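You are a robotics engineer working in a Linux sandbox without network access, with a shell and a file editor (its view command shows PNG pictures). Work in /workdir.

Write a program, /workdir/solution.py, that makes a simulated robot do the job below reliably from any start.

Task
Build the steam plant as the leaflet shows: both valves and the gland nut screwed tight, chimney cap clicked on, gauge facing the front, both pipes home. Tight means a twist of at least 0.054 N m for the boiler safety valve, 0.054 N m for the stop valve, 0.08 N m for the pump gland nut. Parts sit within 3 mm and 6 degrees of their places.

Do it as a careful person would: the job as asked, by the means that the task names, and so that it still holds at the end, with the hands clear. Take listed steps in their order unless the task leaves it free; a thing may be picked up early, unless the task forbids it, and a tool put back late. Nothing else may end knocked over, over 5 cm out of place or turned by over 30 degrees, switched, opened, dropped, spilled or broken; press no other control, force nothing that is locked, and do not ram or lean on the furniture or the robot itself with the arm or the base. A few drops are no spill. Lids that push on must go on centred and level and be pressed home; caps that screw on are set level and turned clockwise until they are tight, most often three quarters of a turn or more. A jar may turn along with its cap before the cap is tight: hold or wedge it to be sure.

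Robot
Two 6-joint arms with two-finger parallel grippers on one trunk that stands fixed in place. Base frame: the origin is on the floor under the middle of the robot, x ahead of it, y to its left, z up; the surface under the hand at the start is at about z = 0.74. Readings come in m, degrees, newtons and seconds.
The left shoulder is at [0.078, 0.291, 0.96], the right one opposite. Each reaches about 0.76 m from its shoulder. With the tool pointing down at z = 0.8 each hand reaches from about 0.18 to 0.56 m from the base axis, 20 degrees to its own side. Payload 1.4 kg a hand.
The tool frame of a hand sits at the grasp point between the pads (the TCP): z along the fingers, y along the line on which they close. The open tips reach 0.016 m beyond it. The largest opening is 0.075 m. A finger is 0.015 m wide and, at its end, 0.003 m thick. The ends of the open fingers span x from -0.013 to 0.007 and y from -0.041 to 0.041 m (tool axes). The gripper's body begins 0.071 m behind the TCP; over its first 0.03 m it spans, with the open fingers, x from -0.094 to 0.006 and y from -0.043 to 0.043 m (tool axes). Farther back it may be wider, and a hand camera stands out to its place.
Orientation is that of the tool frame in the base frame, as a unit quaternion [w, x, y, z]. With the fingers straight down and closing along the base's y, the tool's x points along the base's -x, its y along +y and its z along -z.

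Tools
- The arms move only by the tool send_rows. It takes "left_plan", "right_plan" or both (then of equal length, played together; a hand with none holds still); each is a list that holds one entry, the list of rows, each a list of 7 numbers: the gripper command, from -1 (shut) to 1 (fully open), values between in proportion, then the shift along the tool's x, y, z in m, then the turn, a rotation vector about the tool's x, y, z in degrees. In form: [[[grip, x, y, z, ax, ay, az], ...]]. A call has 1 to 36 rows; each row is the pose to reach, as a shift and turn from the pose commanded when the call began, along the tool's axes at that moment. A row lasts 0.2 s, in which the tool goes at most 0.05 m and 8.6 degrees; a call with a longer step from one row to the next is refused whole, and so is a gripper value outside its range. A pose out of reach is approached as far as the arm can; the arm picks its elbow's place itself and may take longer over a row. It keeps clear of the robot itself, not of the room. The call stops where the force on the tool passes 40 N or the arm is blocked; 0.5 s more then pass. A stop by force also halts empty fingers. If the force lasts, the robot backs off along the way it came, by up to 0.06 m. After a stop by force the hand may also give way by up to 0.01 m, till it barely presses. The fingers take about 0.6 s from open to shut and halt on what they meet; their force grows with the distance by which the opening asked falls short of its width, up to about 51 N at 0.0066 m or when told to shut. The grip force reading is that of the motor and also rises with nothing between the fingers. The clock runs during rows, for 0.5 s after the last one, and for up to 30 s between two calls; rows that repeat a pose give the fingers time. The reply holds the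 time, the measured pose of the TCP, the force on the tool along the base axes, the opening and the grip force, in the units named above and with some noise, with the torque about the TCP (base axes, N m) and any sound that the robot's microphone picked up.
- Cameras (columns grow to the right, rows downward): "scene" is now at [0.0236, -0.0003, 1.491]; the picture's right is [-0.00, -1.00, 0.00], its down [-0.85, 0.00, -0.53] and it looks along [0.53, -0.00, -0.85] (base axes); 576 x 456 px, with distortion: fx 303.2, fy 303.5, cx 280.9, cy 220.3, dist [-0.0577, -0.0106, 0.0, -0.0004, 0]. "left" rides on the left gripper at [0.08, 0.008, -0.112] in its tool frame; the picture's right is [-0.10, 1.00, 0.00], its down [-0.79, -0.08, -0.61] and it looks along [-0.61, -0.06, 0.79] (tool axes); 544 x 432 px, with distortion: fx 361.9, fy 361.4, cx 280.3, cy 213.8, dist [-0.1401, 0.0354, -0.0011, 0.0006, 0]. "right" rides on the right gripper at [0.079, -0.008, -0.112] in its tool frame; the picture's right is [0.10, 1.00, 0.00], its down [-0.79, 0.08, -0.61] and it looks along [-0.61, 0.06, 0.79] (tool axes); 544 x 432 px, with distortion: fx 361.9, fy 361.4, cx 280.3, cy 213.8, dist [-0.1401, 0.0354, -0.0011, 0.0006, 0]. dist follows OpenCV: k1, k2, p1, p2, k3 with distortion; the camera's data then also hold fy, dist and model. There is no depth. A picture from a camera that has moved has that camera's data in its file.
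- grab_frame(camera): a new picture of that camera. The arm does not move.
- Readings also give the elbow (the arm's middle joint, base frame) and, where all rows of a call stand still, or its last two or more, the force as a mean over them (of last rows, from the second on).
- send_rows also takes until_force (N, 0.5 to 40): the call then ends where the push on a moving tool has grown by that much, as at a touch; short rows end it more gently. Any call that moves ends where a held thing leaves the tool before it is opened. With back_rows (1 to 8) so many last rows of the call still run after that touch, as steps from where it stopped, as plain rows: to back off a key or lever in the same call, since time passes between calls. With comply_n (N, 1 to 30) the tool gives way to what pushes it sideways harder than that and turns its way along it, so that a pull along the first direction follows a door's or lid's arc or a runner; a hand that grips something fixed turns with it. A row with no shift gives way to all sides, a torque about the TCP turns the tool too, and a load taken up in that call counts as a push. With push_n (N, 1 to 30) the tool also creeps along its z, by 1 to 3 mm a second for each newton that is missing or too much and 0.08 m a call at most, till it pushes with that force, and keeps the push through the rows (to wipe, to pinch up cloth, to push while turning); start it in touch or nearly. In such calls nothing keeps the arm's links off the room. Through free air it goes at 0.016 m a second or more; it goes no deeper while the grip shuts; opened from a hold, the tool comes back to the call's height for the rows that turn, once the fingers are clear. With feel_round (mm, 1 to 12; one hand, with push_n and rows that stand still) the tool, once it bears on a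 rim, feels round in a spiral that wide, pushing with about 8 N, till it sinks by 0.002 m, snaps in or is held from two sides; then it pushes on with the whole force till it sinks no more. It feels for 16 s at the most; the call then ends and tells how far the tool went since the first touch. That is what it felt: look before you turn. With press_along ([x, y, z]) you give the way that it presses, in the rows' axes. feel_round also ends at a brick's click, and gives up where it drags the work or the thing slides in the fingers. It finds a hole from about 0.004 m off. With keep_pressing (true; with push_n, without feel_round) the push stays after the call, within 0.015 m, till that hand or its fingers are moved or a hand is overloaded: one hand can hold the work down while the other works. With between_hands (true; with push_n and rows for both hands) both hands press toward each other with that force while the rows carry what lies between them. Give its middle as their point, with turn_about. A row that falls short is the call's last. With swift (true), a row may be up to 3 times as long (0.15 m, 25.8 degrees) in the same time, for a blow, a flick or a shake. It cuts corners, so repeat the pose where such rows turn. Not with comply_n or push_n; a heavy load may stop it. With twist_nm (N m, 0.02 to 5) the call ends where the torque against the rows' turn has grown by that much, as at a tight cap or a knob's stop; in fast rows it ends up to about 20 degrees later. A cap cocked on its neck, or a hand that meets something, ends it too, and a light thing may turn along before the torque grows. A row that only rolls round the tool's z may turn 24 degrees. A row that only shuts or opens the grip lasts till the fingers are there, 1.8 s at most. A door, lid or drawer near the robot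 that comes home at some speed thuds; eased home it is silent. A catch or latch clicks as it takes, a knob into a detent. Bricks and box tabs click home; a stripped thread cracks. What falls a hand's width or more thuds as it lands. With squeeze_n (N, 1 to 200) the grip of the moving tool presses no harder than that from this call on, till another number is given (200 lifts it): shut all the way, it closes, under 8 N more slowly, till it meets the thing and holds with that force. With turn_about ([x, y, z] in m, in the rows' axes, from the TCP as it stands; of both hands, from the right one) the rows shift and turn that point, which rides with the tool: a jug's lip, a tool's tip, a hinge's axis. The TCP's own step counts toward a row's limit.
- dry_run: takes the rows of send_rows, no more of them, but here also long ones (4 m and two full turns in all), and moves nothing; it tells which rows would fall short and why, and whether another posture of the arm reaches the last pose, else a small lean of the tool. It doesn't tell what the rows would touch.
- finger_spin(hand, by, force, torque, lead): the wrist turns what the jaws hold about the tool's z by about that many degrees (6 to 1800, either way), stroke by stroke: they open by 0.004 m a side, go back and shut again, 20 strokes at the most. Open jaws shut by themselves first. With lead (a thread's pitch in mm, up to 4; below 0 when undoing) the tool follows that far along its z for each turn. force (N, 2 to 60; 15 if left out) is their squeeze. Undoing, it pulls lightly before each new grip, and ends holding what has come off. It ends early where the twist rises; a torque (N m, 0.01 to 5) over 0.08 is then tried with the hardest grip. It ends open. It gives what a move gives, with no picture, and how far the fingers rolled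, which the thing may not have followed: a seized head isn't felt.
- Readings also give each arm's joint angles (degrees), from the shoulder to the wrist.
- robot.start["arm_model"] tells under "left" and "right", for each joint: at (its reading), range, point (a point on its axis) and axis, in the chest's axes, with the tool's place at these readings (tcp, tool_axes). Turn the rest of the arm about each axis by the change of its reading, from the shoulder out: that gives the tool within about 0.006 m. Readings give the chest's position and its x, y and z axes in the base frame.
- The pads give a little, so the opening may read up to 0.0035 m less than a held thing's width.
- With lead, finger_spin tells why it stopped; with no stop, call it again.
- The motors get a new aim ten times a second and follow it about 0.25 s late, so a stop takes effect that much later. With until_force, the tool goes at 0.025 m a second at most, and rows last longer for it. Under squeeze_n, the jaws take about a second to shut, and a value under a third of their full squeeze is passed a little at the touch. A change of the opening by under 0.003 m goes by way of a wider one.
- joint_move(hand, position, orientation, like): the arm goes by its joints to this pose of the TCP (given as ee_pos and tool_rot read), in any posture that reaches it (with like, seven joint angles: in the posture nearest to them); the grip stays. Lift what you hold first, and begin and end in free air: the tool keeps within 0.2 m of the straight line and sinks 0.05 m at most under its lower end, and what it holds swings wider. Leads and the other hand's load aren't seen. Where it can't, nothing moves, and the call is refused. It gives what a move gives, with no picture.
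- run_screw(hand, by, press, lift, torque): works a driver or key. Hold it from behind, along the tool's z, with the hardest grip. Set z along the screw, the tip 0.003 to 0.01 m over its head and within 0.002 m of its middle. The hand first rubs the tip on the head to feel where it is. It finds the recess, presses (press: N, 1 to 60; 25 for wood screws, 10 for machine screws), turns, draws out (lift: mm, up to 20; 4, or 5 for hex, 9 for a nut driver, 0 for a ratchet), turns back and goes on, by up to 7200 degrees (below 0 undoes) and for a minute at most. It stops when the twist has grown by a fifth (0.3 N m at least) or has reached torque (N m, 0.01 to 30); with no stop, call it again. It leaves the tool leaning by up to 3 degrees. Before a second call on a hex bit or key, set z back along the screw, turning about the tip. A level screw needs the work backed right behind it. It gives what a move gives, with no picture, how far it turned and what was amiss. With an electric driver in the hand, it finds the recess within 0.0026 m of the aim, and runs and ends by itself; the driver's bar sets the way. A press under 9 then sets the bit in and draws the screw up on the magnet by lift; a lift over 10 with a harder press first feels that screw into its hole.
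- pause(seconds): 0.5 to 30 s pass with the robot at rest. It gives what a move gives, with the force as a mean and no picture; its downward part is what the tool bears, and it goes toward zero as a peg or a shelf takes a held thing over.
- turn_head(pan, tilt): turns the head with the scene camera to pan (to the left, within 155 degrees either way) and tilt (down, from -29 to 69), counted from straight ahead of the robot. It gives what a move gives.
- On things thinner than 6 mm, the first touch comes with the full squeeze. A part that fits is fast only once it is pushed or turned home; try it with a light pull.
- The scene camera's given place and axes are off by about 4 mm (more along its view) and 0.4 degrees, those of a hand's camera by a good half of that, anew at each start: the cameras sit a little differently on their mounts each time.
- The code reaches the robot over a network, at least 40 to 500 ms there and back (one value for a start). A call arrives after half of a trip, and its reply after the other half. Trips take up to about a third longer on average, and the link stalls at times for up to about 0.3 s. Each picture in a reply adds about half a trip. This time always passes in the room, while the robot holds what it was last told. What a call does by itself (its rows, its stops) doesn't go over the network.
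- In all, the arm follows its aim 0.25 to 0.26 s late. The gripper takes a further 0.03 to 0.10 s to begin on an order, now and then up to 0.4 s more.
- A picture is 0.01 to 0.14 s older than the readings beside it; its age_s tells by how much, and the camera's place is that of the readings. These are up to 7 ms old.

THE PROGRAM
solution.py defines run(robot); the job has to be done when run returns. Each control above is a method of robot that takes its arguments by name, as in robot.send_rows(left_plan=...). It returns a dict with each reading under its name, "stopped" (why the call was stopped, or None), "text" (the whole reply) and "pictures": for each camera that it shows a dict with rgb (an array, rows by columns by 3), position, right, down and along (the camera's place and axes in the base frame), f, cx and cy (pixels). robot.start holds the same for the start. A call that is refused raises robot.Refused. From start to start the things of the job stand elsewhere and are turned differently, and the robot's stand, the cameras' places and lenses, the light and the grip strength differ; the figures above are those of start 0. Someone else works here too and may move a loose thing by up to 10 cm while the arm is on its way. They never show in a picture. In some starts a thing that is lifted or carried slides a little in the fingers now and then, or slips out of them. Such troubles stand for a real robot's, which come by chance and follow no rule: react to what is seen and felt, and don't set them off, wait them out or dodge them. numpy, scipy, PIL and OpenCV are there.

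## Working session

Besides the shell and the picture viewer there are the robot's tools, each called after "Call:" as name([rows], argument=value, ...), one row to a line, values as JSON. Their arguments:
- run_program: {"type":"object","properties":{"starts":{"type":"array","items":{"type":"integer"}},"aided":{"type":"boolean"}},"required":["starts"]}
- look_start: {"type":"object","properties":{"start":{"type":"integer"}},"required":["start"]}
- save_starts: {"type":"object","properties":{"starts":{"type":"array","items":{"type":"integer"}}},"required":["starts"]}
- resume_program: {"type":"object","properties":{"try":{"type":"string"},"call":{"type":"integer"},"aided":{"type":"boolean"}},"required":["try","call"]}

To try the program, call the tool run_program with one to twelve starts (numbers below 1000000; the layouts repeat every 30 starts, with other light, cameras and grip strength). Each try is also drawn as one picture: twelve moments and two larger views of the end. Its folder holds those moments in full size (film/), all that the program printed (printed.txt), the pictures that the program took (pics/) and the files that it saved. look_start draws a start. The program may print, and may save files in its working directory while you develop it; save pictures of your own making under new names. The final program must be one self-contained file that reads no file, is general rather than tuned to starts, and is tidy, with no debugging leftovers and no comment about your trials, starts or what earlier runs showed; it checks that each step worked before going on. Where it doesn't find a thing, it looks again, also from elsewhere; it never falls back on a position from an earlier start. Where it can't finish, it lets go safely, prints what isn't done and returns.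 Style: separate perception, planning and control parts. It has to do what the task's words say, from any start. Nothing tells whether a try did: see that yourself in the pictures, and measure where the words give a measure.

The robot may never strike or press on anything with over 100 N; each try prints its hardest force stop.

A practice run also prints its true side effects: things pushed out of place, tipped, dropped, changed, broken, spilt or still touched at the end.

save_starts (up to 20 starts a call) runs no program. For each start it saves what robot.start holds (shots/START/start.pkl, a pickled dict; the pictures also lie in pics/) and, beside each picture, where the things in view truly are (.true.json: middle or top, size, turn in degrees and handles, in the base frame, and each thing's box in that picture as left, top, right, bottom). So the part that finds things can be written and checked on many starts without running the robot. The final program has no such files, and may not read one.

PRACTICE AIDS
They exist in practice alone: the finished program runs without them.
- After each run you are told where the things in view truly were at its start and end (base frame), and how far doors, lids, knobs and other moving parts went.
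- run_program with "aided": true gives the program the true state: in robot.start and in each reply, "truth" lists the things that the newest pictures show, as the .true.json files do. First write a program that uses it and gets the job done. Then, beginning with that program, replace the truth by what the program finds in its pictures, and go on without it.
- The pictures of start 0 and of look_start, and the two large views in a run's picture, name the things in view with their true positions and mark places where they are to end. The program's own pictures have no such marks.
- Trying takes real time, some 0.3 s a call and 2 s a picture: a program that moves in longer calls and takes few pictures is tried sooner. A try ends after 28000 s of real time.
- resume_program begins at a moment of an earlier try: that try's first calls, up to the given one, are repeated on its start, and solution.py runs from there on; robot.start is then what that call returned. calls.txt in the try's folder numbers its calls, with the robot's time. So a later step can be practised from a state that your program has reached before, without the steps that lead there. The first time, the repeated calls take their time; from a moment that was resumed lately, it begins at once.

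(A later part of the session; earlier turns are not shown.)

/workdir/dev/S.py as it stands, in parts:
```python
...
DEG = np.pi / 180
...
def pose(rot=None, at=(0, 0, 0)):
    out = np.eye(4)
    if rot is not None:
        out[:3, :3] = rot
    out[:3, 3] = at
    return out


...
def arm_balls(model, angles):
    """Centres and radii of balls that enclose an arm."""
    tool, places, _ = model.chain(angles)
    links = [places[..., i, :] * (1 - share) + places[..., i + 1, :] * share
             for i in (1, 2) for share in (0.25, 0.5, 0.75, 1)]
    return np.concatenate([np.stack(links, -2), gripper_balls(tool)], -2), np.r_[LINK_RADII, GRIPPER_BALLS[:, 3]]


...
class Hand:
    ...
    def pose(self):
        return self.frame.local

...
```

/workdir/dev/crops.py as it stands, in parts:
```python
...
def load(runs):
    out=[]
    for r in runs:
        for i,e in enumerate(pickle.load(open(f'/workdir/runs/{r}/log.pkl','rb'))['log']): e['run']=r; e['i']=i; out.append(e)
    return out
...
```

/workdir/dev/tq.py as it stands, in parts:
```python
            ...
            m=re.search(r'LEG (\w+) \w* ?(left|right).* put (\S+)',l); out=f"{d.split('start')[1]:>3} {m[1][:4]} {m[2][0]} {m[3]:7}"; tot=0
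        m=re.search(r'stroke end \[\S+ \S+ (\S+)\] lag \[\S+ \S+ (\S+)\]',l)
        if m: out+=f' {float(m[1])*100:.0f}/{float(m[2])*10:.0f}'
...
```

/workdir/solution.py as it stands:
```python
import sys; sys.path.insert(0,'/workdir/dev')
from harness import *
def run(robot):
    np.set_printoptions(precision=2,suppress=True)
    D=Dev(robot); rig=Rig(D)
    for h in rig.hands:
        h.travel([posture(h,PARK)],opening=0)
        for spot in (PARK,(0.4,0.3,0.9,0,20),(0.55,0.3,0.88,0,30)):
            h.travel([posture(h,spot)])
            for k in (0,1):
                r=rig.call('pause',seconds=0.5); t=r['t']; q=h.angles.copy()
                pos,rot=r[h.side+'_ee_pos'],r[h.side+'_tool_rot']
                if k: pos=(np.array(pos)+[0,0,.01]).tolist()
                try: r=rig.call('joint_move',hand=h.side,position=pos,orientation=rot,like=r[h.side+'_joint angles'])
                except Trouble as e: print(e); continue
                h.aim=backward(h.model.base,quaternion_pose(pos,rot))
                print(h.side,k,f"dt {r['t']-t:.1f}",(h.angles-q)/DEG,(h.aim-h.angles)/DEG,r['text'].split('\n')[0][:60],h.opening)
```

```bash
cd /workdir; cat src/26_scene.py; cat src/20_fit.py
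```

```text
# =============================================================================
# Perception: the scene
# =============================================================================

TABLE_HEIGHT = 0.74
BOARD_TOP = TABLE_HEIGHT + 9 * MM
BOARD, BEDPLATE, LEAFLET = board_shape(), bedplate_shape(), leaflet_shape()
HOLDER, CUP = holder_shape(), cup_shape()
BEDPLATE_ON_BOARD = shift(0.3 * MM, 35.5 * MM, 9 * MM)
LEAFLET_BY_BOARD = shift(y=0.23)
HOLDERS_ON_BOARD = {"gauge": [(-64.6, -99.6)], "wide pipe": [(-8.7, -99.8), (39.4, -99.8)],
                    "narrow pipe": [(93.4, -99.8), (127.5, -99.8)], "safety valve": [(-200, -30.5)],
                    "ram": [(190.5, 115.3)]}


def find_bedplate(view):
    """The pose of the red patch that is most like the bedplate in size."""
    red, green, blue = np.moveaxis(np.float32(view.image), 2, 0)
    mask = np.uint8((red > 1.9 * green) & (red > 1.6 * blue) & (red > 30))
    mask = cv2.morphologyEx(mask, cv2.MORPH_OPEN, np.ones((3, 3)))
    size, level = (BEDPLATE.high - BEDPLATE.low)[:2], BOARD_TOP + 7 * MM
    best, least = None, 0.08
    for contour in cv2.findContours(mask, cv2.RETR_EXTERNAL, cv2.CHAIN_APPROX_NONE)[0]:
        corners = np.float32(view.on_level(contour[:, 0], level)[:, :2])
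        centre, sides, angle = cv2.minAreaRect(corners)
        miss = abs(np.sort(sides)[::-1] - size).sum()
        if miss < least:
            yaw = (angle * DEG + (np.pi / 2 if sides[0] < sides[1] else 0)) % np.pi - np.pi
            best, least = pose(rotation(UP * yaw), (*centre, BOARD_TOP)), miss
    return best


class Scene:
    """The board with what is fixed to it, the leaflet, and the parts as last seen."""

    def __init__(self, bedplate_pose):
        self.board = Body("board", BOARD, bedplate_pose @ inverse(BEDPLATE_ON_BOARD))
        self.bedplate = Body("bedplate", BEDPLATE, BEDPLATE_ON_BOARD, self.board)
        self.leaflet = Body("leaflet", LEAFLET, LEAFLET_BY_BOARD, self.board)
        self.holders = [Body("holder", CUP if name == "ram" else HOLDER,
                             shift(x * MM, y * MM, 9 * MM), self.board)
                        for name, places in HOLDERS_ON_BOARD.items() for x, y in places]
        self.table = None
        self.parts, self.seated = {}, []

    @classmethod
    def from_overview(cls, view):
        place = find_bedplate(view)
        if place is None:
            return None
        scene = cls(place)
        scene.board.loosen(information([0.02, 0.02, 1e-5], [1e-5, 1e-5, 5 * DEG]))
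        pairs = [(view, scene.board), (view, scene.bedplate)]
        outlines, _ = fit(pairs, [view, scene.board])
        if outlines[pairs[1]].support() < 0.4:
            return None
        scene.find_leaflet(view)
        scene.find_table(view)
        return scene

    def find_leaflet(self, view):
        """Slides the leaflet's outline over the picture, at a few headings, and fits the best."""
        trials = []
        for yaw in np.arange(-12, 13, 3) * DEG:
            self.leaflet.local = LEAFLET_BY_BOARD @ turn(UP, yaw)
            outline = Outline(view, self.leaflet)
            score = outline.slide(50, 2)
            foot = self.leaflet.world[:3, 3]
            step = view.on_level(view.project(foot) + best_shift(score), TABLE_HEIGHT)[0] - foot
            trials.append((score.max(), inverse(self.board.world) @ shift(*step) @ self.leaflet.world))
        self.leaflet.local = max(trials, key=lambda trial: trial[0])[1]
        self.leaflet.loosen(information([0.02, 0.02, 1e-5], [1e-5, 1e-5, 3 * DEG]))
        fit([(view, self.leaflet)], [self.leaflet], spreads=(3, 2, 1))
        view.forget()

    def find_table(self, view):
        """The outline of the wooden top around the board."""
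        wood = likelihood(tones(view.image) - self.mat_tone(view), *TONES[TABLE]) > 30
        wood = cv2.morphologyEx(np.uint8(wood), cv2.MORPH_OPEN, np.ones((5, 5)))
        places = [carry(self.board.world, BOARD.hull * 1.2)]
        for contour in cv2.findContours(wood, cv2.RETR_EXTERNAL, cv2.CHAIN_APPROX_SIMPLE)[0]:
            rim = view.on_level(contour[:, 0], TABLE_HEIGHT)
            if self.inset(rim, self.board).max() > -0.05:
                places.append(rim)
        self.table = ConvexHull(np.vstack(places)[:, :2]).equations

    def off_table(self, places):
        """How far beyond the table's rim the places lie."""
        return (places[..., :2] @ self.table[:, :2].T + self.table[:, 2]).max(-1)

    def table_pixels(self, view):
        """The mask of pixels that have the table behind them."""
        pixels = np.stack(np.meshgrid(*(np.arange(4, size, 8) for size in view.size)), -1)
        mask = self.off_table(view.on_level(pixels.reshape(-1, 2), TABLE_HEIGHT)) < 0
        return cv2.resize(np.uint8(mask.reshape(pixels.shape[:2])), tuple(view.size))

    def mat_tone(self, view):
        """The board's colour in a picture, by which the other colours are judged."""
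        spots = carry(self.board.world, BOARD.skin[BOARD.skin_normal[:, 2] > 0.9])
        spots = spots[view.sees(spots, [self.bedplate])]
        if len(spots) < 15:
            return tones(USUAL_MAT)
        return tones(np.median(view.sample(view.project(spots)[None])[0], 0))

    def ground(self, places, ramp=1e-4):
        """The height of the table, the board or the bedplate under places."""
        height = np.full(places.shape[:-1], TABLE_HEIGHT)
        for body, thickness in (self.board, 9 * MM), (self.bedplate, 8 * MM):
            height += thickness * np.clip(0.5 + self.inset(places, body) / ramp, 0, 1)
        return height

    def in_holder(self, name):
        """The pose of a part that stands in the holder made for it."""
        middle = np.mean(HOLDERS_ON_BOARD[name], 0) * MM
        return self.board.world @ shift(*middle, 12 * MM)

    def base_of(self, kind):
        return self.bedplate if kind.base == "bedplate" else self.parts[kind.base]

    def seat_of(self, kind):
        return self.base_of(kind).world @ kind.seat_pose

    def seat_like(self, kind, place):
        """Of the poses that put a part on its seat, the one nearest to a place."""
        seat = self.seat_of(kind)
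        if kind.symmetry == ROUND:
            return spun_like(seat, place)
        return max((seat @ twin for twin in kind.twins), key=lambda twin: twin[:3, 0] @ place[:3, 0])

    def near_seat(self, body):
        offset = (body.world - self.seat_of(KINDS[body.name]))[:3, 3]
        return np.hypot(*offset[:2]) < 10 * MM and offset[2] > -5 * MM

    def is_seated(self, kind):
        return self.parts.get(kind.name) in self.seated

    def attach(self, kind):
        """Notes that a part is on its seat."""
        body = self.parts[kind.name]
        body.parent, body.local = self.base_of(kind), kind.seat_pose
        self.seated.append(body)

    def detach(self, body):
        """Notes that a part stands where it is by itself."""
        body.local, body.parent = body.world, None
        if body in self.seated:
            self.seated.remove(body)

    def foreseen(self, kind):
        """The scene as it will be when a part's turn comes."""
        scene = copy.copy(self)
        scene.parts, scene.seated = {name: copy.copy(body) for name, body in self.parts.items()}, []
        for earlier in itertools.takewhile(lambda other: other is not kind, KINDS.values()):
            scene.parts[earlier.name] = Body(earlier.name, earlier.shape, np.eye(4))
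            scene.attach(earlier)
        return scene

    def holder_under(self, point):
        return next((holder for holder in self.holders
                     if np.linalg.norm((point - holder.middle)[:2]) < 7 * MM), None)

    def lift_for(self, body):
        """How far a part must rise to come free of where it rests."""
        if self.near_seat(body):
            return 15 * MM + KINDS[body.name].rim
        points = carry(body.world, body.shape.hull)
        holder = self.holder_under(points[points[:, 2].argmin()])
        return 15 * MM + (holder.shape.high[2] if holder else 0)

    def set_down(self, shape, place):
        """A pose raised or lowered till the part rests on the ground or in a holder."""
        points = carry(place, shape.skin if place[2, 2] < 0.999 else shape.hull)
        lowest = points[points[:, 2].argmin()]
        if self.holder_under(lowest):
            return shift(z=BOARD_TOP + 3 * MM - lowest[2]) @ place
        return shift(z=(self.ground(points) - points[:, 2]).max()) @ place

    @staticmethod
    def inset(places, body):
        """How far inside a plate's rim the places lie."""
        local = (places[..., :2] - body.world[:2, 3]) @ body.world[:2, :2]
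        return (body.shape.high[:2] - abs(local)).min(-1)

    @property
    def fixtures(self):
        return [self.board, self.bedplate] + self.holders

    def bodies(self, without=()):
        return [body for body in self.fixtures + list(self.parts.values()) if body not in without]

    def landmarks(self, view):
        return [(view, body) for body in self.fixtures + self.seated if view.may_show(body)]

    def register(self, view):
        """Finds the camera's true pose from the landmarks. Returns whether they bear it out."""
        pairs, others = self.landmarks(view), self.bodies()
        before = np.linalg.inv(view.info)
        doubt = view.focal[0] * np.sqrt(np.diag(before)[[3, 4]].max() + np.diag(before)[:2].max() / 0.1)
        if doubt > 3:
            self.aim_roughly(view, pairs, int(min(4 * doubt, MAP_MARGIN)))
        spreads = (6, 4, 2, 1, 0.7) if doubt > 3 else (2.5, 1, 0.7)
        outlines, (after,) = fit(pairs, [view], others, spreads)
        counts = np.array([len(outline) for outline in outlines.values()])
        correction = twist_between(view.prior, view.local)
        good = (counts.sum() > 60 and correction @ view.info @ correction < 45
                and np.average([o.support() for o in outlines.values()], weights=counts) > 0.4)
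        if good:
            view.learn(before, correction, after)
            view.loosen(np.linalg.inv(after))
        else:
            view.local = view.prior.copy()
        return good

    def aim_roughly(self, view, pairs, reach):
        """Turns the camera by the shift of the picture that best lays the edges onto it."""
        outlines = [Outline(*pair, self.bodies(), spacing=3) for pair in pairs]
        scores = [outline.slide(reach, 3) for outline in outlines if len(outline)]
        if scores:
            right, down = best_shift(sum(scores)) / view.focal
            view.local = view.local @ pose(rotation([down, -right, 0]))
        view.forget()

# =============================================================================
# Perception: fitting poses to picture edges
# =============================================================================

def information(position, angle):
    """Inverse covariance of a pose from standard deviations, single or by axis."""
    spread = np.r_[np.broadcast_to(position, 3), np.broadcast_to(angle, 3)]
    return np.diag(spread ** -2.0)


class Frame:
    """A pose relative to a parent frame. With a prior it is free to move in a fit."""

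    def __init__(self, local, parent=None):
        self.local, self.parent = np.array(local), parent
        self.prior = self.info = None

    @property
    def world(self):
        return self.local if self.parent is None else self.parent.world @ self.local

    def chain(self):
        return [self] + (self.parent.chain() if self.parent else [])

    def loosen(self, info, prior=None):
        self.prior, self.info = (self.local.copy() if prior is None else prior), info
        return self

    def loosen_about(self, point, info):
        """Frees the frame with a prior on its motion at a point, all in the parent's axes."""
        rot = self.local[:3, :3]
        motion = np.kron(np.eye(2), rot)
        motion[:3, 3:] = cross(np.eye(3), point - self.local[:3, 3]).T @ rot
        return self.loosen(motion.T @ info @ motion)


class Body(Frame):
    def __init__(self, name, shape, local, parent=None):
        super().__init__(local, parent)
        self.name, self.shape = name, shape

    @property
    def middle(self):
        return carry(self.world, self.shape.middle)


class Camera(Frame):
    """A lens with its pose (x right, y down, z along the view) and the robot's parts before it."""

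    def __init__(self, picture, local, parent=None):
        super().__init__(local, parent)
        self.size = np.array(picture["rgb"].shape[1::-1])
        self.focal = np.array([picture["f"], picture.get("fy", picture["f"])])
        self.centre = np.array([picture["cx"], picture["cy"]])
        self.lens = np.array(picture.get("dist", np.zeros(5)), float)
        self.screens = []

    def pixels(self, points):
        """Picture positions of points given in the camera's frame."""
        flat = points[..., :2] / np.maximum(points[..., 2:], 1e-3)
        x, y = flat[..., 0], flat[..., 1]
        k1, k2, p1, p2, _ = self.lens
        r2 = np.minimum(x * x + y * y, 2.0)
        gain = 1 + r2 * (k1 + k2 * r2)
        bent = np.stack([x * gain + 2 * p1 * x * y + p2 * (r2 + 2 * x * x),
                         y * gain + 2 * p2 * x * y + p1 * (r2 + 2 * y * y)], -1)
        return bent * self.focal + self.centre

    def project(self, points):
        return self.pixels(carry(inverse(self.world), points))

    def rays(self, pixels):
        matrix = np.array([[self.focal[0], 0, self.centre[0]], [0, self.focal[1], self.centre[1]],
                           [0, 0, 1]])
        flat = cv2.undistortPoints(np.float64(pixels).reshape(-1, 1, 2), matrix, self.lens)[:, 0]
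        return unit(np.c_[flat, np.ones(len(flat))]) @ self.world[:3, :3].T

    def on_level(self, pixels, height):
        eye, rays = self.world[:3, 3], self.rays(pixels)
        return eye + rays * ((height - eye[2]) / np.minimum(rays[:, 2], -1e-3))[:, None]

    def contains(self, pixels, margin=3):
        return ((pixels > margin) & (pixels < self.size - 1 - margin)).all(-1)

    def may_show(self, body):
        middle = carry(inverse(self.world), body.middle)
        near = body.shape.radius / np.linalg.norm(middle)
        return near > 0.5 or middle[2] > 0 and self.contains(self.pixels(middle), -near * self.focal[0])

    def sees(self, points, bodies):
        """Which world points are in the picture and hidden by none of the bodies."""
        local = carry(inverse(self.world), points)
        seen = (local[:, 2] > 0.03) & self.contains(self.pixels(local))
        for body in list(bodies) + self.screens:
            if not seen.any():
                break
            to_body = inverse(body.world)
            index = np.flatnonzero(seen)
            seen[index] = ~body.shape.hides(carry(to_body, points[index]),
                                            carry(to_body, self.world[:3, 3]))
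        return seen


class View(Camera):
    """A camera with the picture that it took."""

    def __init__(self, picture, local, parent=None):
        super().__init__(picture, local, parent)
        self.image = cv2.GaussianBlur(np.uint8(picture["rgb"]), (0, 0), 0.6)
        self.grain = abs(np.diff(np.float32(self.image[::3]), axis=1)).clip(max=4).mean() + 0.3
        self.learn = lambda before, correction, after: None
        self.forget()

    def forget(self):
        """Drops the maps derived from the picture, which take much memory."""
        self._edge_maps = {}

    def sample(self, pixels):
        grid = np.float32(pixels).reshape(-1, pixels.shape[-2], 2)
        values = cv2.remap(self.image, grid, None, cv2.INTER_LINEAR, borderMode=cv2.BORDER_REPLICATE)
        return np.float32(values).reshape(pixels.shape[:-1] + (3,))

    def edge_maps(self, blur):
        """For each of a few directions, how near a picture edge across that direction lies."""
        if blur not in self._edge_maps:
            colour = self.image @ COLOUR_AXES
            dx, dy = (cv2.Sobel(colour, cv2.CV_32F, *d) / 8 for d in ((1, 0), (0, 1)))
            xx, yy, xy = dot(dx, dx), dot(dy, dy), dot(dx, dy)
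            angle, size = 0.5 * np.arctan2(2 * xy, xx - yy), np.sqrt(xx + yy)
            ratio = size / (2.0 * self.grain + 0.035 * colour[..., 0])
            crest = (size / (cv2.dilate(size, np.ones((3, 3))) + 1e-6)) ** 4
            strength = crest * ratio ** 3 / (1 + ratio ** 3)
            maps = []
            for direction in np.arange(DIRECTIONS) * np.pi / DIRECTIONS:
                layer = np.float32(strength * np.cos(angle - direction) ** 10)
                near = np.minimum(cv2.GaussianBlur(layer, (0, 0), blur) * 1.6 * blur, 1)
                maps.append(near - 0.6 * cv2.blur(near, (int(8 * blur) + 1,) * 2))
            self._edge_maps[blur] = np.pad(np.float32(maps), [(0, 0)] + [(MAP_MARGIN,) * 2] * 2)
        return self._edge_maps[blur]


COLOUR_AXES = np.float32([[0.33, 0.34, 0.33], [0.9, -0.9, 0], [0.4, 0.4, -0.8]]).T
PROFILE_STEP = 0.5
DIRECTIONS = 8
MAP_MARGIN = 80


class Outline:
    """The visible edges of one body in one view, and their matches in the picture."""

    def __init__(self, view, body, others=(), spacing=2.0):
        self.view, self.body = view, body
        world = body.world
        eye = carry(inverse(world), view.world[:3, 3])
        points, tangent, normal, weight, rim = body.shape.outline(eye)
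        index = np.flatnonzero(weight > 0)
        cell = np.c_[view.project(carry(world, points[index])) // spacing,
                     np.linalg.norm(points[index] - eye, axis=1) // (4 * MM)].astype(np.int64)
        order = np.argsort(-weight[index], kind="stable")
        keys = (cell @ [1 << 40, 1 << 20, 1])[order]
        index = index[order[np.unique(keys, return_index=True)[1]]]
        probes = points[index] + 0.25 * MM * normal[index] + MM * unit(eye - points[index])
        self.index = index[view.sees(carry(world, probes), {body, *others})]
        self.points, self.tangent = points[self.index], tangent[self.index]
        self.normal, self.weight, self.rim = normal[self.index], weight[self.index], rim[self.index]

    def __len__(self):
        return len(self.points)

    def place(self):
        """Projects the edges: their pixels and the directions across them, outward."""
        to_camera = inverse(self.view.world) @ self.body.world
        self.camera_points = carry(to_camera, self.points)
        self.pixels = self.view.pixels(self.camera_points)
        along, out = (self.view.pixels(self.camera_points + 1e-4 * v @ to_camera[:3, :3].T)
                      - self.pixels for v in (self.tangent, self.normal))
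        self.along = unit(along)
        self.across = self.along[:, ::-1] * [1, -1]
        self.across *= np.where(dot(self.across, out) < 0, -1, 1)[:, None]

    def search(self, reach):
        """Finds the edges in the picture within reach of each model edge, with their strength."""
        self.place()
        steps = np.arange(-reach - 2, reach + 2.01, PROFILE_STEP)
        line = self.pixels[:, None] + self.across[:, None] * steps[:, None]
        colour = sum(self.view.sample(line + side * self.along[:, None]) for side in (-1, 0, 1)) / 3
        colour = colour @ COLOUR_AXES
        change = np.linalg.norm(colour[:, 3:] - colour[:, :-3], axis=2) / 1.5
        light = (colour[:, 3:, 0] + colour[:, :-3, 0]) / 2
        left, mid, right = change[:, :-2], change[:, 1:-1], change[:, 2:]
        peak = (mid > left) & (mid >= right)
        centre = (steps[3:] + steps[:-3])[1:-1] / 2
        self.offsets = centre + PROFILE_STEP * 0.5 * (left - right) / np.minimum(
            left - 2 * mid + right, -1e-6) * peak
        ratio = mid / (2.0 * self.view.grain + 0.035 * light[:, 1:-1])
        self.strength = peak * ratio ** 3 / (1 + ratio ** 3) * (1 + 0.25 * np.log1p(ratio))
        self.anchor, self.direction = self.pixels, self.across

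    def match(self, spread):
        """Soft assignment: the miss of each edge in pixels, and how much it counts."""
        self.place()
        miss = self.offsets - dot(self.pixels - self.anchor, self.direction)[:, None]
        chance = self.strength * np.exp(-0.5 * (miss / spread) ** 2)
        total = chance.sum(1) + 1e-9
        mean = (chance * miss).sum(1) / total
        scatter = np.maximum((chance * miss ** 2).sum(1) / total - mean ** 2, 0)
        return mean, self.weight * total / (total + 0.2) / (1 + 2 * scatter / spread ** 2)

    def gradient(self):
        """How each edge's pixel offset changes as its point moves in the world."""
        point = self.camera_points
        flat = point[:, :2] / point[:, 2:]
        r2 = dot(flat, flat)[:, None]
        k1, k2 = self.view.lens[:2]
        across = self.direction * self.view.focal
        across = (across * (1 + r2 * (k1 + k2 * r2))
                  + 2 * (k1 + 2 * k2 * r2) * flat * dot(flat, across)[:, None])
        return (np.c_[across, -dot(across, flat)] / point[:, 2:]) @ self.view.world[:3, :3].T

    def slide(self, reach, blur):
        """Summed edge evidence for every shift of the whole outline by up to reach pixels."""
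        self.place()
        maps, side = self.view.edge_maps(blur), 2 * reach + 1
        bins = np.round(np.arctan2(self.across[:, 1], self.across[:, 0]) / np.pi * DIRECTIONS)
        corners = np.round(self.pixels.clip(0, self.view.size - 1)).astype(int) + MAP_MARGIN - reach
        score = np.zeros((side, side), np.float32)
        for (u, v), layer, weight in zip(corners, bins.astype(int) % DIRECTIONS, self.weight):
            score += maps[layer, v:v + side, u:u + side] * np.float32(weight)
        return score

    def support(self, spread=0.9):
        """The share of the edges that the picture bears out."""
        if len(self) < 5:
            return 0.0
        self.search(2)
        found = np.minimum(self.strength, 1) * np.exp(-0.5 * (self.offsets / spread) ** 2)
        return float(np.average(found.max(1), weights=self.weight ** 2))


EDGE_NOISE = 1.2


def normal_equations(outlines, free, spread):
    count = 6 * len(free)
    matrix, vector = np.zeros((count, count)), np.zeros(count)
    for outline in outlines:
        miss, weight = outline.match(spread)
        gradient, world = outline.gradient(), carry(outline.body.world, outline.points)
        jacobian = np.zeros((len(miss), count))
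        moved, watching = outline.body.chain(), outline.view.chain()
        for i, frame in enumerate(free):
            sign = (frame in moved) - (frame in watching)
            if sign:
                place = frame.world
                local = gradient @ place[:3, :3]
                jacobian[:, 6 * i:6 * i + 6] = sign * np.c_[
                    local, cross(carry(inverse(place), world), local)]
        weighted = jacobian.T * (weight / (EDGE_NOISE ** 2 + spread ** 2))
        matrix += weighted @ jacobian
        vector += weighted @ miss
    for i, frame in enumerate(free):
        block = slice(6 * i, 6 * i + 6)
        matrix[block, block] += frame.info
        vector[block] -= frame.info @ twist_between(frame.prior, frame.local)
    return matrix, vector


def fit(pairs, free, others=(), spreads=(4, 2, 1, 0.7), rounds=4):
    """Moves the free frames till the bodies' edges meet the pictures' edges.

    Returns the outlines by (view, body) and each free frame's covariance."""
    matrix, outlines = np.eye(6 * len(free)), {}
    for stage, spread in enumerate(spreads):
        if stage in (0, len(spreads) - 2):
            outlines = {pair: Outline(*pair, others) for pair in pairs}
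        seen = [outline for outline in outlines.values() if len(outline) > 4]
        for outline in seen:
            outline.search(np.ceil(2.5 * spread + 1))
        for _ in range(rounds):
            matrix, vector = normal_equations(seen, free, spread)
            step = np.linalg.solve(matrix, vector).reshape(-1, 6)
            for frame, twist in zip(free, step):
                frame.local = frame.local @ twist_to_pose(1.3 * twist)
    covariance = np.linalg.inv(matrix)
    return outlines, [covariance[6 * i:6 * i + 6, 6 * i:6 * i + 6] for i in range(len(free))]


def best_shift(score):
    row, column = np.unravel_index(score.argmax(), score.shape)
    return np.array([column, row]) - len(score) // 2
```

```bash
cd /workdir; cat dev/pb.sh dev/lg.sh dev/ed.py; bash dev/pb.sh '023_start{0,7,9,12}' | cut -c1-200 | head -70
```

```text
#!/bin/bash
# pb.sh RUN...: problems only
for r in "$@"; do for d in /workdir/runs/$r; do echo "## $(basename $d): $(grep "NOTE\|TEXT\|Error" $d/log.txt | grep -v "heard: snap'\]\|found {} missing \[\]" | sed -e 's/ [lr]\[[^]]*\]//g' -e 's/NOTE //; s/trouble: //; s/the //g; s/ calls.*//; s/ *$//' | cut -c1-110 | awk '{k=$0; sub(/^\[[0-9]*\] /,"",k); if(k==p){n++}else{if(n>1)printf " x%d",n; printf "; %s",$0; n=1}; p=k}END{if(n>1)printf " x%d",n}' | cut -c1-${W:-900})"; done; done
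#!/bin/bash
# lg.sh RUN [from to]: condensed log; with from/to also the moves
f=/workdir/runs/$1/log.txt
if [ -z "$2" ]; then grep "LEG\|TROUBLE\|CONFIRM\|FOUND\|TEXT\|Error\|NOTE" $f | sed -e 's/ [lr]\[[^]]*\]//g' | cut -c1-200
else awk -F'[][]' -v a=$2 -v b=$3 '$2>=a && $2<=b' $f | sed -e 's/ [lr]\[[^]]*\]//g' -e 's/base \[0. 0. 0. 0. 0. 0.\]//' | cut -c1-${4:-260}; fi
import re
def sub(f,a,b,n=1):
    f='/workdir/src/'+f if not f.startswith('/') else f
    s=open(f).read(); assert a in s,(f,a); open(f,'w').write(s.replace(a,b,n))
def method(f,name,new,cls=None):
    """replace (or, with an empty text, delete) a method or function"""
    f='/workdir/src/'+f; s=open(f).read(); k=s.index('class '+cls) if cls else 0
    m=re.compile(r'^( *)def %s\('%name,re.M).search(s,k); ind=len(m.group(1)); i=m.start()
    if s[:i].rstrip('\n').split('\n')[-1].strip().startswith('@'): i=s.rindex('\n',0,i-1)+1
    e=re.compile(r'\n\n+(?= {0,%d}\S)'%ind).search(s,m.end()); j=e.start() if e else len(s.rstrip('\n'))
    new=new.strip('\n')
    s=s[:i]+new+s[j:] if new else s[:i].rstrip('\n')+s[j:]
    open(f,'w').write(s)
## 023_start{0,7,9,12}: grep: /workdir/runs/023_start{0,7,9,12}/log.txt: No such file or directory
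```

```bash
cd /workdir; grep -n "def tank_shape" -A42 src/12_parts.py; grep -n "def narrow_pipe_shape" -B14 -A6 src/12_parts.py
```

```text
144:def tank_shape(radius=24.8, bore=22.6, top=57.7, hole=32.1, reach=38.7, lug=4.9, half_width=6.8, column=6.7,
145-               column_x=-32.9, column_low=0, column_top=61.6, column_bore=4.5, pin=3.9, pin_top=16):
146-    shape = Shape().tube(COPPER, radius, bore, 0, top, floor=4)
147-    add_lugs(shape, COPPER, hole, reach, 0, lug, half_width, 2.6)
148-    shape.rod(BRASS, pin, 4, pin_top)
149-    return shape.tube(BRASS, column, column_bore, column_low, column_top, floor=column_top - 10,
150-                      at=(column_x, 0, 0)).done()
151-
152-
153-def strainer_shape(radius=9, foot=6.1, head=33.9, shoulder=39.8, knob=3, neck=42.5, top=44.5):
154-    shape = Shape().turned(STEEL, [(5, 6), (5, 0), (radius, 0), (radius, foot)], crease=0.6)
155-    shape.turned(MESH, [(radius, foot), (radius, head)], crease=0)
156-    return shape.turned(STEEL, [(radius, head), (radius, shoulder), (knob, neck), (knob, top),
157-                                (0, top)], crease=0.6).done()
158-
159-
160-def nut_shape(radius=11.7, bore=6.4, top=15.8):
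161-    return Shape().tube(BRASS, radius, bore, 0, top).done()
162-
163-
164-def lid_shape(plug=21.5, seat=7.3, radius=25.2, rim=8.5, knob=6.9, neck=15.6, top=26.6):
165-    return Shape().turned(BRASS, [(0, 0), (plug, 0), (plug, seat), (radius, seat), (radius, rim),
166-                                  (knob, neck), (knob, top - 1.5), (knob - 1.5, top),
167-                                  (0, top)]).done()
168-
169-
170-def ram_shape(rod=4.8, neck=67, waist=6.9, knob=11.1, knob_low=70.3, knob_high=81, brow=7.6, brow_z=84.3,
171-              top=86.7):
172-    shape = Shape().turned(STEEL, [(0, 0), (rod, 0), (rod, neck)])
173-    return shape.turned(BLACK, [(0, neck), (waist, neck), (knob, knob_low), (knob, knob_high),
174-                                (brow, brow_z), (0, top)], crease=0).done()
175-
176-
177-def pipe_shape(half_span, top, tip=2.8, seat=9, nut=5.2, nut_top=17, radius=3, bend=11):
178-    shape = Shape()
179-    arc = [(half_span - bend + bend * np.cos(a), 0, top - radius - bend + bend * np.sin(a))
180-           for a in np.linspace(0, np.pi / 2, 5)]
181-    leg = [(half_span, 0, nut_top)] + arc
182-    shape.bent(COPPER, radius, leg + [(-x, y, z) for x, y, z in leg[::-1]])
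183-    for side in (1, -1):
184-        add_union(shape, side * half_span, tip, seat, nut, nut_top)
185-    return shape.done()
186-
178-    shape = Shape()
179-    arc = [(half_span - bend + bend * np.cos(a), 0, top - radius - bend + bend * np.sin(a))
180-           for a in np.linspace(0, np.pi / 2, 5)]
181-    leg = [(half_span, 0, nut_top)] + arc
182-    shape.bent(COPPER, radius, leg + [(-x, y, z) for x, y, z in leg[::-1]])
183-    for side in (1, -1):
184-        add_union(shape, side * half_span, tip, seat, nut, nut_top)
185-    return shape.done()
186-
187-
188-def wide_pipe_shape(half_span=24.1, top=59.7, bend=11.8, radius=2.9, nut=5.9, nut_top=17.3):
189-    return pipe_shape(half_span, top, bend=bend, radius=radius, nut=nut, nut_top=nut_top)
190-
191-
192:def narrow_pipe_shape(half_span=17, top=47.6, bend=11.8, radius=2.9, nut=5.8, nut_top=17.3):
193-    return pipe_shape(half_span, top, bend=bend, radius=radius, nut=nut, nut_top=nut_top)
194-
```

```bash
cd /workdir; W=1100 bash dev/pb.sh '023_start*' | cut -c1-1150; grep -h "LEG strainer" runs/023*/log.txt | cut -c1-120
```

```text
## 023_start0: ; [38] found {'ram': np.float64(0.71)} missing []; [285] left arm does not reach x2; [477] right arm does not reach x2; [561] strainer is not on its seat; [577] there is no way to take strainer to its seat; [601] TEXT ['heard: thud, thud, thud, thud']; [619] strainer is nowhere to be seen x10; [1089] jaws missed ram; [1139] ram is not where it was; [1189] right arm does not reach; [1189] ram is not where it was x2; [1293] right arm does not reach; [1293] ram is not where it was; [1352] jaws missed ram; [1406] ram is not where it was x2; [1510] right arm does not reach; [1510] ram is not where it was x3; [1676] jaws missed ram; [1730] narrow pipe is not on its seat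; [1733] left arm does not reach; [1764] narrow pipe is not on its seat; [1852] narrow pipe does not go in; [1899] narrow pipe is not on its seat; [1911] jaws missed narrow pipe; [1923] there is no way to take narrow pipe to its seat x6; [1985] failed ['strainer', 'lid', 'ram', 'narrow pipe']
## 023_start12: ; [579] lid does not go in x2; [668] ram does not go in; [738] failed []
## 023_start13: ; [438] no clear path for left arm x2; [533] TEXT ['left hand out of reach, approached as far as arm can: row 4 (row 4: arm would meet other arm; sho; [619] TEXT ['stopped in row 15 (left hand): held thing left tool; commanded pose is now measured one']; [623] left arm fell short: stopped in row 15 (left hand): held thing left tool; commanded pose is now measured; [625] gland nut is not where it was; [633] no clear path for left arm x10; [787] failed ['gland nut', 'ram']
## 023_start15: ; [523] TEXT ['stopped in row 21 (right hand): held thing left tool; commanded pose is now measured one']; [526] right arm does not reach; [526] right arm fell short: stopped in row 21 (right hand): held thing left tool; commanded pose is now measur; [529] gland nut is not where it was x2; [587] gland nut is nowhere to be seen x4; [725] gland nut is not where it was; [771] gland nut is nowhere to be seen x4; [915] wide pipe is not seen in hand; [983] failed ['gland nut', 'ram']
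## 023_start3: ; [52] TEXT ['stopped in row 10 (left hand): held thing left tool; commanded pose is now measured one']; [58] burner has left jaws; [107] firebox is not where it was; [780] TEXT ['stopped in row 9 (right hand): held thing left tool; commanded pose is now measured one']; [781] TEXT ['stopped in row 1 (right hand): held thing left tool; commanded pose is now measured one']; [781] right arm fell short: stopped in row 1 (right hand): held thing left tool; commanded pose is now measure; [781] right arm fell short: stopped in row 9 (right hand): held thing left tool; commanded pose is now measure; [786] gland nut has left jaws; [798] there is no way to take gland nut to its seat x2; [856] gland nut is nowhere to be seen x8; [1152] TEXT ['left hand out of reach, approached as far as arm can: row 2 (row 2: arm would meet other arm; sh; [1154] TEXT ['left hand out of reach, approached as far as arm can: row 1 (row 1: arm would meet other arm; sh; [1154] left arm fell short: out of reach; [1154] wide pipe is not on its seat; [1155] TEXT ['left hand out of reach, approached as far as arm can: r
## 023_start6: ; [38] found {'ram': np.float64(0.59)} missing []; [363] cap is not where it was; [435] TEXT ['left forearm leant on something, up to 4 N']; [436] TEXT ['left forearm leant on something, up to 6 N']; [437] TEXT ['left forearm leant on something, up to 8 N']; [438] TEXT ['left forearm leant on something, up to 12 N']; [439] TEXT ['left forearm leant on something, up to 13 N'] x3; [444] jaws missed pump; [516] strainer is not on its seat; [548] TEXT ['heard: thud']; [566] strainer is nowhere to be seen x11; [907] TEXT ['heard: thud, thud']; [1049] ram is not where it was x6; [1375] jaws missed ram; [1429] ram is not where it was x4; [1643] jaws missed ram; [1701]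 narrow pipe is not on its seat x8; [1955] TEXT ['right hand out of reach, approached as far as arm can: row 1 (row 1: joint 6 at its end (1 is at x2; [1982] narrow pipe is not on its seat; [1994] there is no way to take narrow pipe to its seat x2; [2007] no clear path for right arm x2; [2009] failed ['strainer', 'lid', 'ram', 'narrow pipe']
## 023_start7: ; [388] no clear path for left arm x3; [450] strainer has shifted in jaws x2; [586] lid does not go in x2; [684] no clear path for left arm x2; [723] wide pipe does not go in; [725] no clear path for left arm; [788] wide pipe does not go in; [844] narrow pipe does not go in x2; [910] right arm does not reach; [936] narrow pipe does not go in x3; [1009] failed []
## 023_start9: ; [617] no clear path for left arm x2; [688] failed []
[530] === LEG strainer right final shy 8 pick 20@53 put 20@75 width 18 
[393] === LEG strainer right final shy 4 pick 10@-10 put 10@14 width 18 
[493] === LEG strainer right final shy 8 pick 20@8 put 20@30 width 18 
[437] === LEG strainer right final shy 4 pick 10@-8 put 10@30 width 18 
[663] === LEG strainer right final shy 4 pick 10@-10 put 10@15 width 18 
[486] === LEG strainer right final shy 8 pick 20@0 put 20@-15 width 18 
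[433] === LEG strainer right final shy 4 pick 20@-19 put 20@-15 width 18 
[450] === LEG strainer right [0.3 0.15 0.75] pick 20@-15 put 15@62 width 18 
[454] === LEG strainer right final shy 4 pick 15@61 put 20@30 width 18 
[397] === LEG strainer right final shy 4 pick 10@-13 put 10@60 width 18 
```

```bash
cd /workdir; bash dev/lg.sh 023_start13 520 536 330; echo; bash dev/lg.sh 023_start3 1146 1156 300; echo; bash dev/lg.sh 023_start0 545 562 200
```

```text
[520] 15 r gap 24.4 F[-0. 1. -1.] 
[521] 7 l gap 35.0 F[2. -1. 0.] tcp-part[-23.8 23.3 85.2] 
[522] sight gland nut q 1.21 moved [0.1 0. -0.2]
[523] 3 l gap 35.0 F[-2. 4. 0.] tcp-part[-6.2 6.2 26.4] 
[524] sight gland nut q 1.21 moved [0. -0. -0.1]
[525] 2 l gap 35.0 F[-4. 5. 1.] tcp-part[-3.5 4.9 18.] 
[526] 2 l gap 35.0 F[-4. 5. 1.] tcp-part[-1.1 0.8 5.3] 
[527] 2 l gap 35.0 F[-2. 2. -0.] tcp-part[-0.4 1.1 -0.9] 
[528] 2 l gap 35.0 F[4. -4. -0.] tcp-part[2.5 -1.7 1.1] 
[529] 2 l gap 35.0 F[1. 0. -0.] tcp-part[0.5 -0. -1.2] 
[530] 1 l gap 22.8 F[1. -2. 1.] tcp-part[0.3 -0.4 -1.9] 
[531] 3 l gap 22.8 F[1. -2. -1.] off[-141.1 -183.2 -62.4] rot[-0.1 0.4 -44.7] 
[532] 22 r gap 75.0 F[-7. -1. -2.] 
[533] TEXT ['left hand out of reach, approached as far as the arm can: row 4 (row 4: the arm would meet the other arm; short by 0.017 m and 3.0 degrees)'] 
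[533] TROUBLE in send the left arm fell short: out of reach 
[534] 22 r gap 75.0 F[-0. 1. -1.] 
[535] 10 l gap 22.8 F[-6. 4. -3.] off[3.5 -1.4 31.4] rot[-1. -1.1 0.4] 

[1146] 4 l gap 17.7 F[2. -2. -0.] tcp-part[-48.2 3.9 73.5] 
[1147] CONFIRM wide pipe False q 0.57 base q [0.84] [-0.4 0. 3.8 -10.7 6.1 -4.] TRUE [0.512, 0.003, 0.841] yaw -90.0 tilt 16 z [0.81, 0.872]
[1148] 20 l gap 74.8 F[0. -2. 1.] tcp-part[-21.6 -2. 15.2] 
[1150] 20 r gap 75.0 F[1. -0. -0.]
[1151] CONFIRM wide pipe False q 0.46 base q [0.83, 0.91, 0.79] [0.2 -1.3 0.2 -9.3 4.6 -0.7] TRUE [0.512, 0.003, 0.841] yaw -90.0 tilt 16 z [0.81, 0.872]
[1151] TROUBLE the wide pipe is not on its seat TRUE [0.512, 0.003, 0.841] yaw -90.0 tilt 16 z [0.81, 0.872] 
[1151] END calls 1151 pics 292 sim 1865s real 1888s waiting 1704s cpu 145s 
[1152] TEXT ['left hand out of reach, approached as far as the arm can: row 2 (row 2: the arm would meet the other arm; short by 0.005 m and 0.0 degrees)'] 
[1152] 2 l gap 74.8 F[0. 0. 1.] tcp-part[-23.4 0.5 18.5] 
[1153] 1 l gap 18.0 F[-1. 1. 0.] tcp-part[-23.9 1.5 16.2] 
[1154] TEXT ['left hand out of reach, approached as far as the arm can: row 1 (row 1: the arm would meet the other arm; short by 0.008 m and 0.0 degrees)'] 
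[1154] TROUBLE in send the left arm fell short: out of reach 
[1154] NOTE trouble: the left arm fell short: out of reach 
[1154] NOTE trouble: the wide pipe is not on its seat 
[1154] === LEG wide pipe right final pick 45@38 put 41@49 width 6 
[1155] TEXT ['left hand out of reach, approached as far as the arm can: row 1 (row 1: the arm would meet the other arm; short by 0.02 m and 2.0 degrees)'] 
[1155] TROUBLE in send the left arm fell short: out of reach 
[1156] 20 r gap 75.0 F[1. 1. -0.] tcp-part[-286.1 -503.3 149.] 

[545] measure strainer q 0.70 in hand [0.1 -0.7 -0.5] [0.1 -0.2 -0.2] base [0.2 -0.1 -0. -0.3 -0.1 0.3] [0.86] r gap 16.6 F[-2. 0. 0.] off[-0.5 -0.7 66.4] rot[-0.3 0. -0.] TRUE [0.519, -0.078, 0.849] 
[546] 2 r gap 16.6 F[1. -0. -0.] off[0. 0.2 55.9] rot[-0. -0.2 0.2] 
[547] 4 r gap 16.6 F[-5. -2. 0.] off[-0.9 0.7 20.3] rot[-0. -0. 0.3] 
[548] 2 r gap 16.6 F[0. 0. -0.] off[0.4 0.8 15.2] rot[0. -0.3 -0.1] 
[549] 3 r gap 16.6 F[-1. -0. -0.] off[-1.3 -0.3 11.1] rot[-0.1 0.1 -0.] 
[550] 20 r gap 16.6 F[2. 1. 0.] off[-1.3 0.1 7.2] rot[-0.1 0.3 0.3] 
[551] 10 r gap 16.6 F[-2. -0. -1.] off[-1.2 -0.4 2.2] rot[0. 0.2 -0.1] 
[553] 2 r gap 16.6 F[1. 0. 0.] off[0.1 -0.3 1.2] rot[0.2 0. 0.]
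[554] 1 r gap 19.9 F[2. 1. 1.] tcp-part[-0.2 0.4 -1.1] 
[555] 3 r gap 19.9 F[6. 2. -2.] tcp-part[-5.7 -10.4 19.7] 
[556] 4 r gap 19.9 F[4. 2. -2.] tcp-part[-8.5 -33.1 81.2] 
[557] CONFIRM strainer False q 0.01 base q [0.07] [-0.1 0.3 0.1 -0.6 -0.1 0.] TRUE [0.51, -0.112, 0.865] yaw -70.0 tilt 1 z [0.842, 0.887]
[558] 15 l gap 74.5 F[-1. 0. -1.] 
[560] 7 r gap 20.6 F[2. 1. -1.] tcp-part[-18.7 -79.2 137.3]
[561] CONFIRM strainer False q 0.10 base q [0.07, 0.09, 0.04] [0.3 3.3 4.5 -6.6 -0.3 -0.] TRUE [0.512, -0.162, 0.92] yaw -34.0 tilt 28 z [0.896, 0.944]
[561] TROUBLE the strainer is not on its seat TRUE [0.512, -0.162, 0.92] yaw -34.0 tilt 28 z [0.896, 0.944] 
[561] END calls 561 pics 118 sim 1033s real 1018s waiting 935s cpu 53s 
[561] NOTE trouble: the strainer is not on its seat 
[562] 5 l gap 74.5 F[-1. 1. 1.] 
```

```bash
cd /workdir/dev; ls ../runs/023_start13/m/ck5* ../runs/023_start3/m/ck115*; cat > /tmp/t.py <<'E'
from harness import *
import pickle
for f in sorted(glob.glob('../runs/023_start13/m/ck53*.pkl')+glob.glob('../runs/023_start3/m/ck115*.pkl')):
    B,k=pickle.load(open(f,'rb')); l,r=B.rig.hands
    (a,ra),(b,rb)=arm_balls(l.model,l.angles),arm_balls(r.model,r.angles)
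    g=np.linalg.norm(a[:,None]-b,axis=2)-ra[:,None]-rb
    i,j=np.unravel_index(g.argmin(),g.shape)
    print(f[-24:],'gap',g.min()*1e3,i,j,l.pose[:3,3],r.pose[:3,3], l.angles/DEG, r.angles/DEG)
E
PYTHONPATH=. python3 /tmp/t.py; grep -h "would meet" ../runs/023*/log.txt | cut -c1-200 | head -20; grep -n "53[2-4]\|^53[0-9]" ../runs/023_start13/calls.txt | cut -c1-300 | head
```

```text
../runs/023_start13/m/ck519.pkl
../runs/023_start3/m/ck1154.pkl
[533] TEXT ['left hand out of reach, approached as far as the arm can: row 4 (row 4: the arm would meet the other arm; short by 0.017 m and 3.0 degrees)'] 
[1152] TEXT ['left hand out of reach, approached as far as the arm can: row 2 (row 2: the arm would meet the other arm; short by 0.005 m and 0.0 degrees)'] 
[1154] TEXT ['left hand out of reach, approached as far as the arm can: row 1 (row 1: the arm would meet the other arm; short by 0.008 m and 0.0 degrees)'] 
[1155] TEXT ['left hand out of reach, approached as far as the arm can: row 1 (row 1: the arm would meet the other arm; short by 0.02 m and 2.0 degrees)'] 
293:293 532.2 s send_rows
294:294 532.3 s grab_frame
295:295 533.7 s send_rows
296:296 534.7 s send_rows
530:530 874.9 s send_rows
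531:531 876.0 s send_rows
532:532 881.2 s send_rows
533:533 882.6 s send_rows
534:534 887.7 s send_rows
535:535 890.4 s send_rowsTraceback (most recent call last):
  File "/tmp/t.py", line 1, in <module>
    from harness import *
  File "/workdir/dev/harness.py", line 4, in <module>
    from viz import *
  File "/workdir/dev/viz.py", line 2, in <module>
    from S import *
  File "/workdir/dev/S.py", line 12, in <module>
    import cv2
ModuleNotFoundError: No module named 'cv2'
```

```bash
cd /workdir/dev; echo $PYTHONPATH; PYTHONPATH=.:$PYTHONPATH python3 /tmp/t.py; cat > /workdir/dev/py <<'E'
#!/bin/bash
cd /workdir/dev; PYTHONPATH=/workdir/dev:$PYTHONPATH exec python3 "$@"
E
chmod +x /workdir/dev/py
```

```text
/023_start3/m/ck1154.pkl gap 33.80597460402754 8 10 [0.48 0.01 0.89] [ 0.49 -0.19  0.99] [-46.38  47.32 -20.19 -48.9   32.5  -40.  ] [ 10.86  23.92 -15.53 -27.94  23.58  80.91]
```

```bash
cd /workdir; for r in 9 7 0 12; do echo "## $r"; grep "stroke end\|LEG.*\(valve\|nut\).*final" runs/023_start$r/log.txt | sed -e 's/stroke end//' -e 's/ [lr]\[[^]]*\]//g' | cut -c1-70 | awk '/LEG/{printf "\n%s: ",$0; next}{printf "%s/%s ", $4, $NF}' | tr -d ']' ; echo; done
```

```text
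## 9

[116 === LEG safety valve left final pick 8@-8 put 10@-15 width 16 : 0.04/0.4 0.02/0.4 -0.01/0.2 0.04/0.4 -0.01/0.7 0.04/0.5 0.13/1. 0.17/1.1 
[188 === LEG stop valve left final pick 10@-8 put 10@-16 width 16 : 0.03/0.3 0.06/0.6 0.03/0.3 0.01/0.8 0.07/0.3 0.07/0.3 0.09/0.6 0.08/1.1 
[427 === LEG gland nut left final pick 10@-51 put 10@-0 width 23 : 0.05/0.6 0.06/0.5 0./0.3 0.03/0.4 0.07/0.5 0.07/0.4 0.09/0.5 0.04/0.6 0.04/0.7 0.07/0.6 0.05/0.6 0.14/1.2 0.15/1. 0.21/1.5 0.18/1.2 
## 7

[120 === LEG safety valve left final pick 10@-31 put 10@-15 width 16 : 0.06/0.2 0.06/0.6 0.04/0.2 0.05/0.4 0.02/0.8 0.06/0.6 0.09/0.9 0.1/1. 
[190 === LEG stop valve left final pick 10@-4 put 10@-15 width 16 : 0.04/0.3 0.01/0.4 0.04/0.7 0.04/0.4 0.02/0.8 0.03/0.5 0.1/1. 0.11/0.5 
[471 === LEG gland nut right final pick 20@26 put 20@45 width 23 : 0.04/0.4 0.06/0.4 0.05/0.3 0.03/0.5 0.03/0.5 0.04/0.6 0.21/0.9 0.16/1. 
## 0

[123 === LEG safety valve left final pick 20@-14 put 20@-30 width 16 : 0.04/0.1 0.05/-0.2 0.03/-0. 0.01/0.3 0.06/0.3 0.06/0.4 0.05/-0. 0.12/0.5 0.07/0.5 0.12/0.4 
[202 === LEG stop valve left final pick 20@-5 put 20@-1 width 16 : 0.04/0.6 0.07/0.2 0.09/0.1 0.04/0.2 0.02/0.1 0.07/0.2 0.03/0.3 0.06/0.4 0.08/0.5 0.11/0.9 0.1/0.4 
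[285 === LEG stop valve left final pick 20@-31 put 20@-31 width 16 : 0.13/0.3 0.1/0.6 0.08/0.3 0.12/0.7 0.05/0.1 0.11/0.5 0.09/0.4 0.09/0.5 0.11/0.6 0.09/0.5 0.1/0.5 0.07/0.2 
[925 === LEG gland nut left final pick 20@-52 put 20@-0 width 23 : 0.04/0.5 0.04/0.9 0.06/0.6 0.08/0.5 0.04/0.6 0.05/0.5 0.08/0.9 0.03/0.7 0.08/0.6 0.05/0.4 0.04/0.7 0.08/0.8 0.06/0.3 0.08/0.9 0.07/0.5 0.11/0.8 0.08/0.8 0.11/1.2 0.11/1.1 0.09/0.7 0.12/0.7 0.13/1. 0.06/0.8 
## 12

[120 === LEG safety valve left final pick 9@-15 put 10@-17 width 16 : 0.04/0.5 0.07/0.5 0.05/0.3 0.03/0.6 0.03/0.6 0.05/0.3 0.13/0.9 0.13/0.9 
[189 === LEG stop valve left final pick 10@-11 put 10@-17 width 16 : 0.05/0.4 0.05/0.3 0.04/0.7 0.02/0.6 0.03/0.6 0.04/0.5 0.1/0.7 0.14/1.2 
[423 === LEG gland nut left final pick 10@-58 put 10@-1 width 23 : 0./0.8 0.05/0.6 0.03/0.7 0.06/0.8 0.07/0.8 0.03/1.3 0.06/1.5 0.06/0.7 0.04/0.9 0.05/1.2 0.11/1.5 0.15/1.7 0.21/1.4 0.19/1.3 
```

```bash
cd /workdir; ls runs/023_start9 runs/024_start3; tail -5 runs/023_start9/printed.txt; grep -n "stroke end" -B1 -A1 runs/024_start13/log.txt | tail -24 | cut -c1-150
```

```text
runs/023_start9:
calls.txt
film
film.png
log.txt
m
pics
printed.txt
solution.py

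runs/024_start3:
calls.txt
film
film.png
log.txt
m
pics
printed.txt
solution.py
steps.pkl
failed [] calls 688 pics 148 sim 1248s real 1278s waiting 1172s cpu 69s
```

```bash
cd /workdir; cat runs/024_start13/solution.py | head -40; cat runs/024_start13/printed.txt | head -50 | cut -c1-200
```

```text
import sys; sys.path.insert(0,'/workdir/dev')
from harness import *
def run(robot):
    D=Dev(robot); B=Builder(Rig(D)); G['scene']=B.scene; rec=[]
    rng=np.random.default_rng(START)
    for h in B.rig.hands:
        def note(tag): rec.append((h.side,tag,D.sim,h.aim.copy(),h.angles.copy(),h.force.copy(),h.torque.copy()))
        n=0
        while n<9:
            spot=(rng.uniform(.35,.58),rng.uniform(0,.35),rng.uniform(.93,1.0),rng.uniform(-40,30),rng.uniform(5,40))
            q=posture(h,spot); q[5]=rng.uniform(-70,70)*DEG
            if h.model.leeway(q)<4*DEG or not B.pilot.try_go(h,q): continue
            n+=1; note('arrive')
            for i in range(3): h.send([h.aim]); note('hold')
            for dz in (-4,4)[::1 if n%2 else -1]:
                d=h.model.solve(shift(z=dz*MM)@h.model.tool(h.angles))-h.angles
                h.send([h.aim+d]*2); note(f'step{dz}')
                for i in range(2): h.send([h.aim]); note('hold')
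            D.pause(seconds=4); B.rig.call('pause',seconds=0.5); note('long')
        B.pilot.park(h)
    pickle.dump((rec,[h.model for h in B.rig.hands]),open('steps.pkl','wb'))
```

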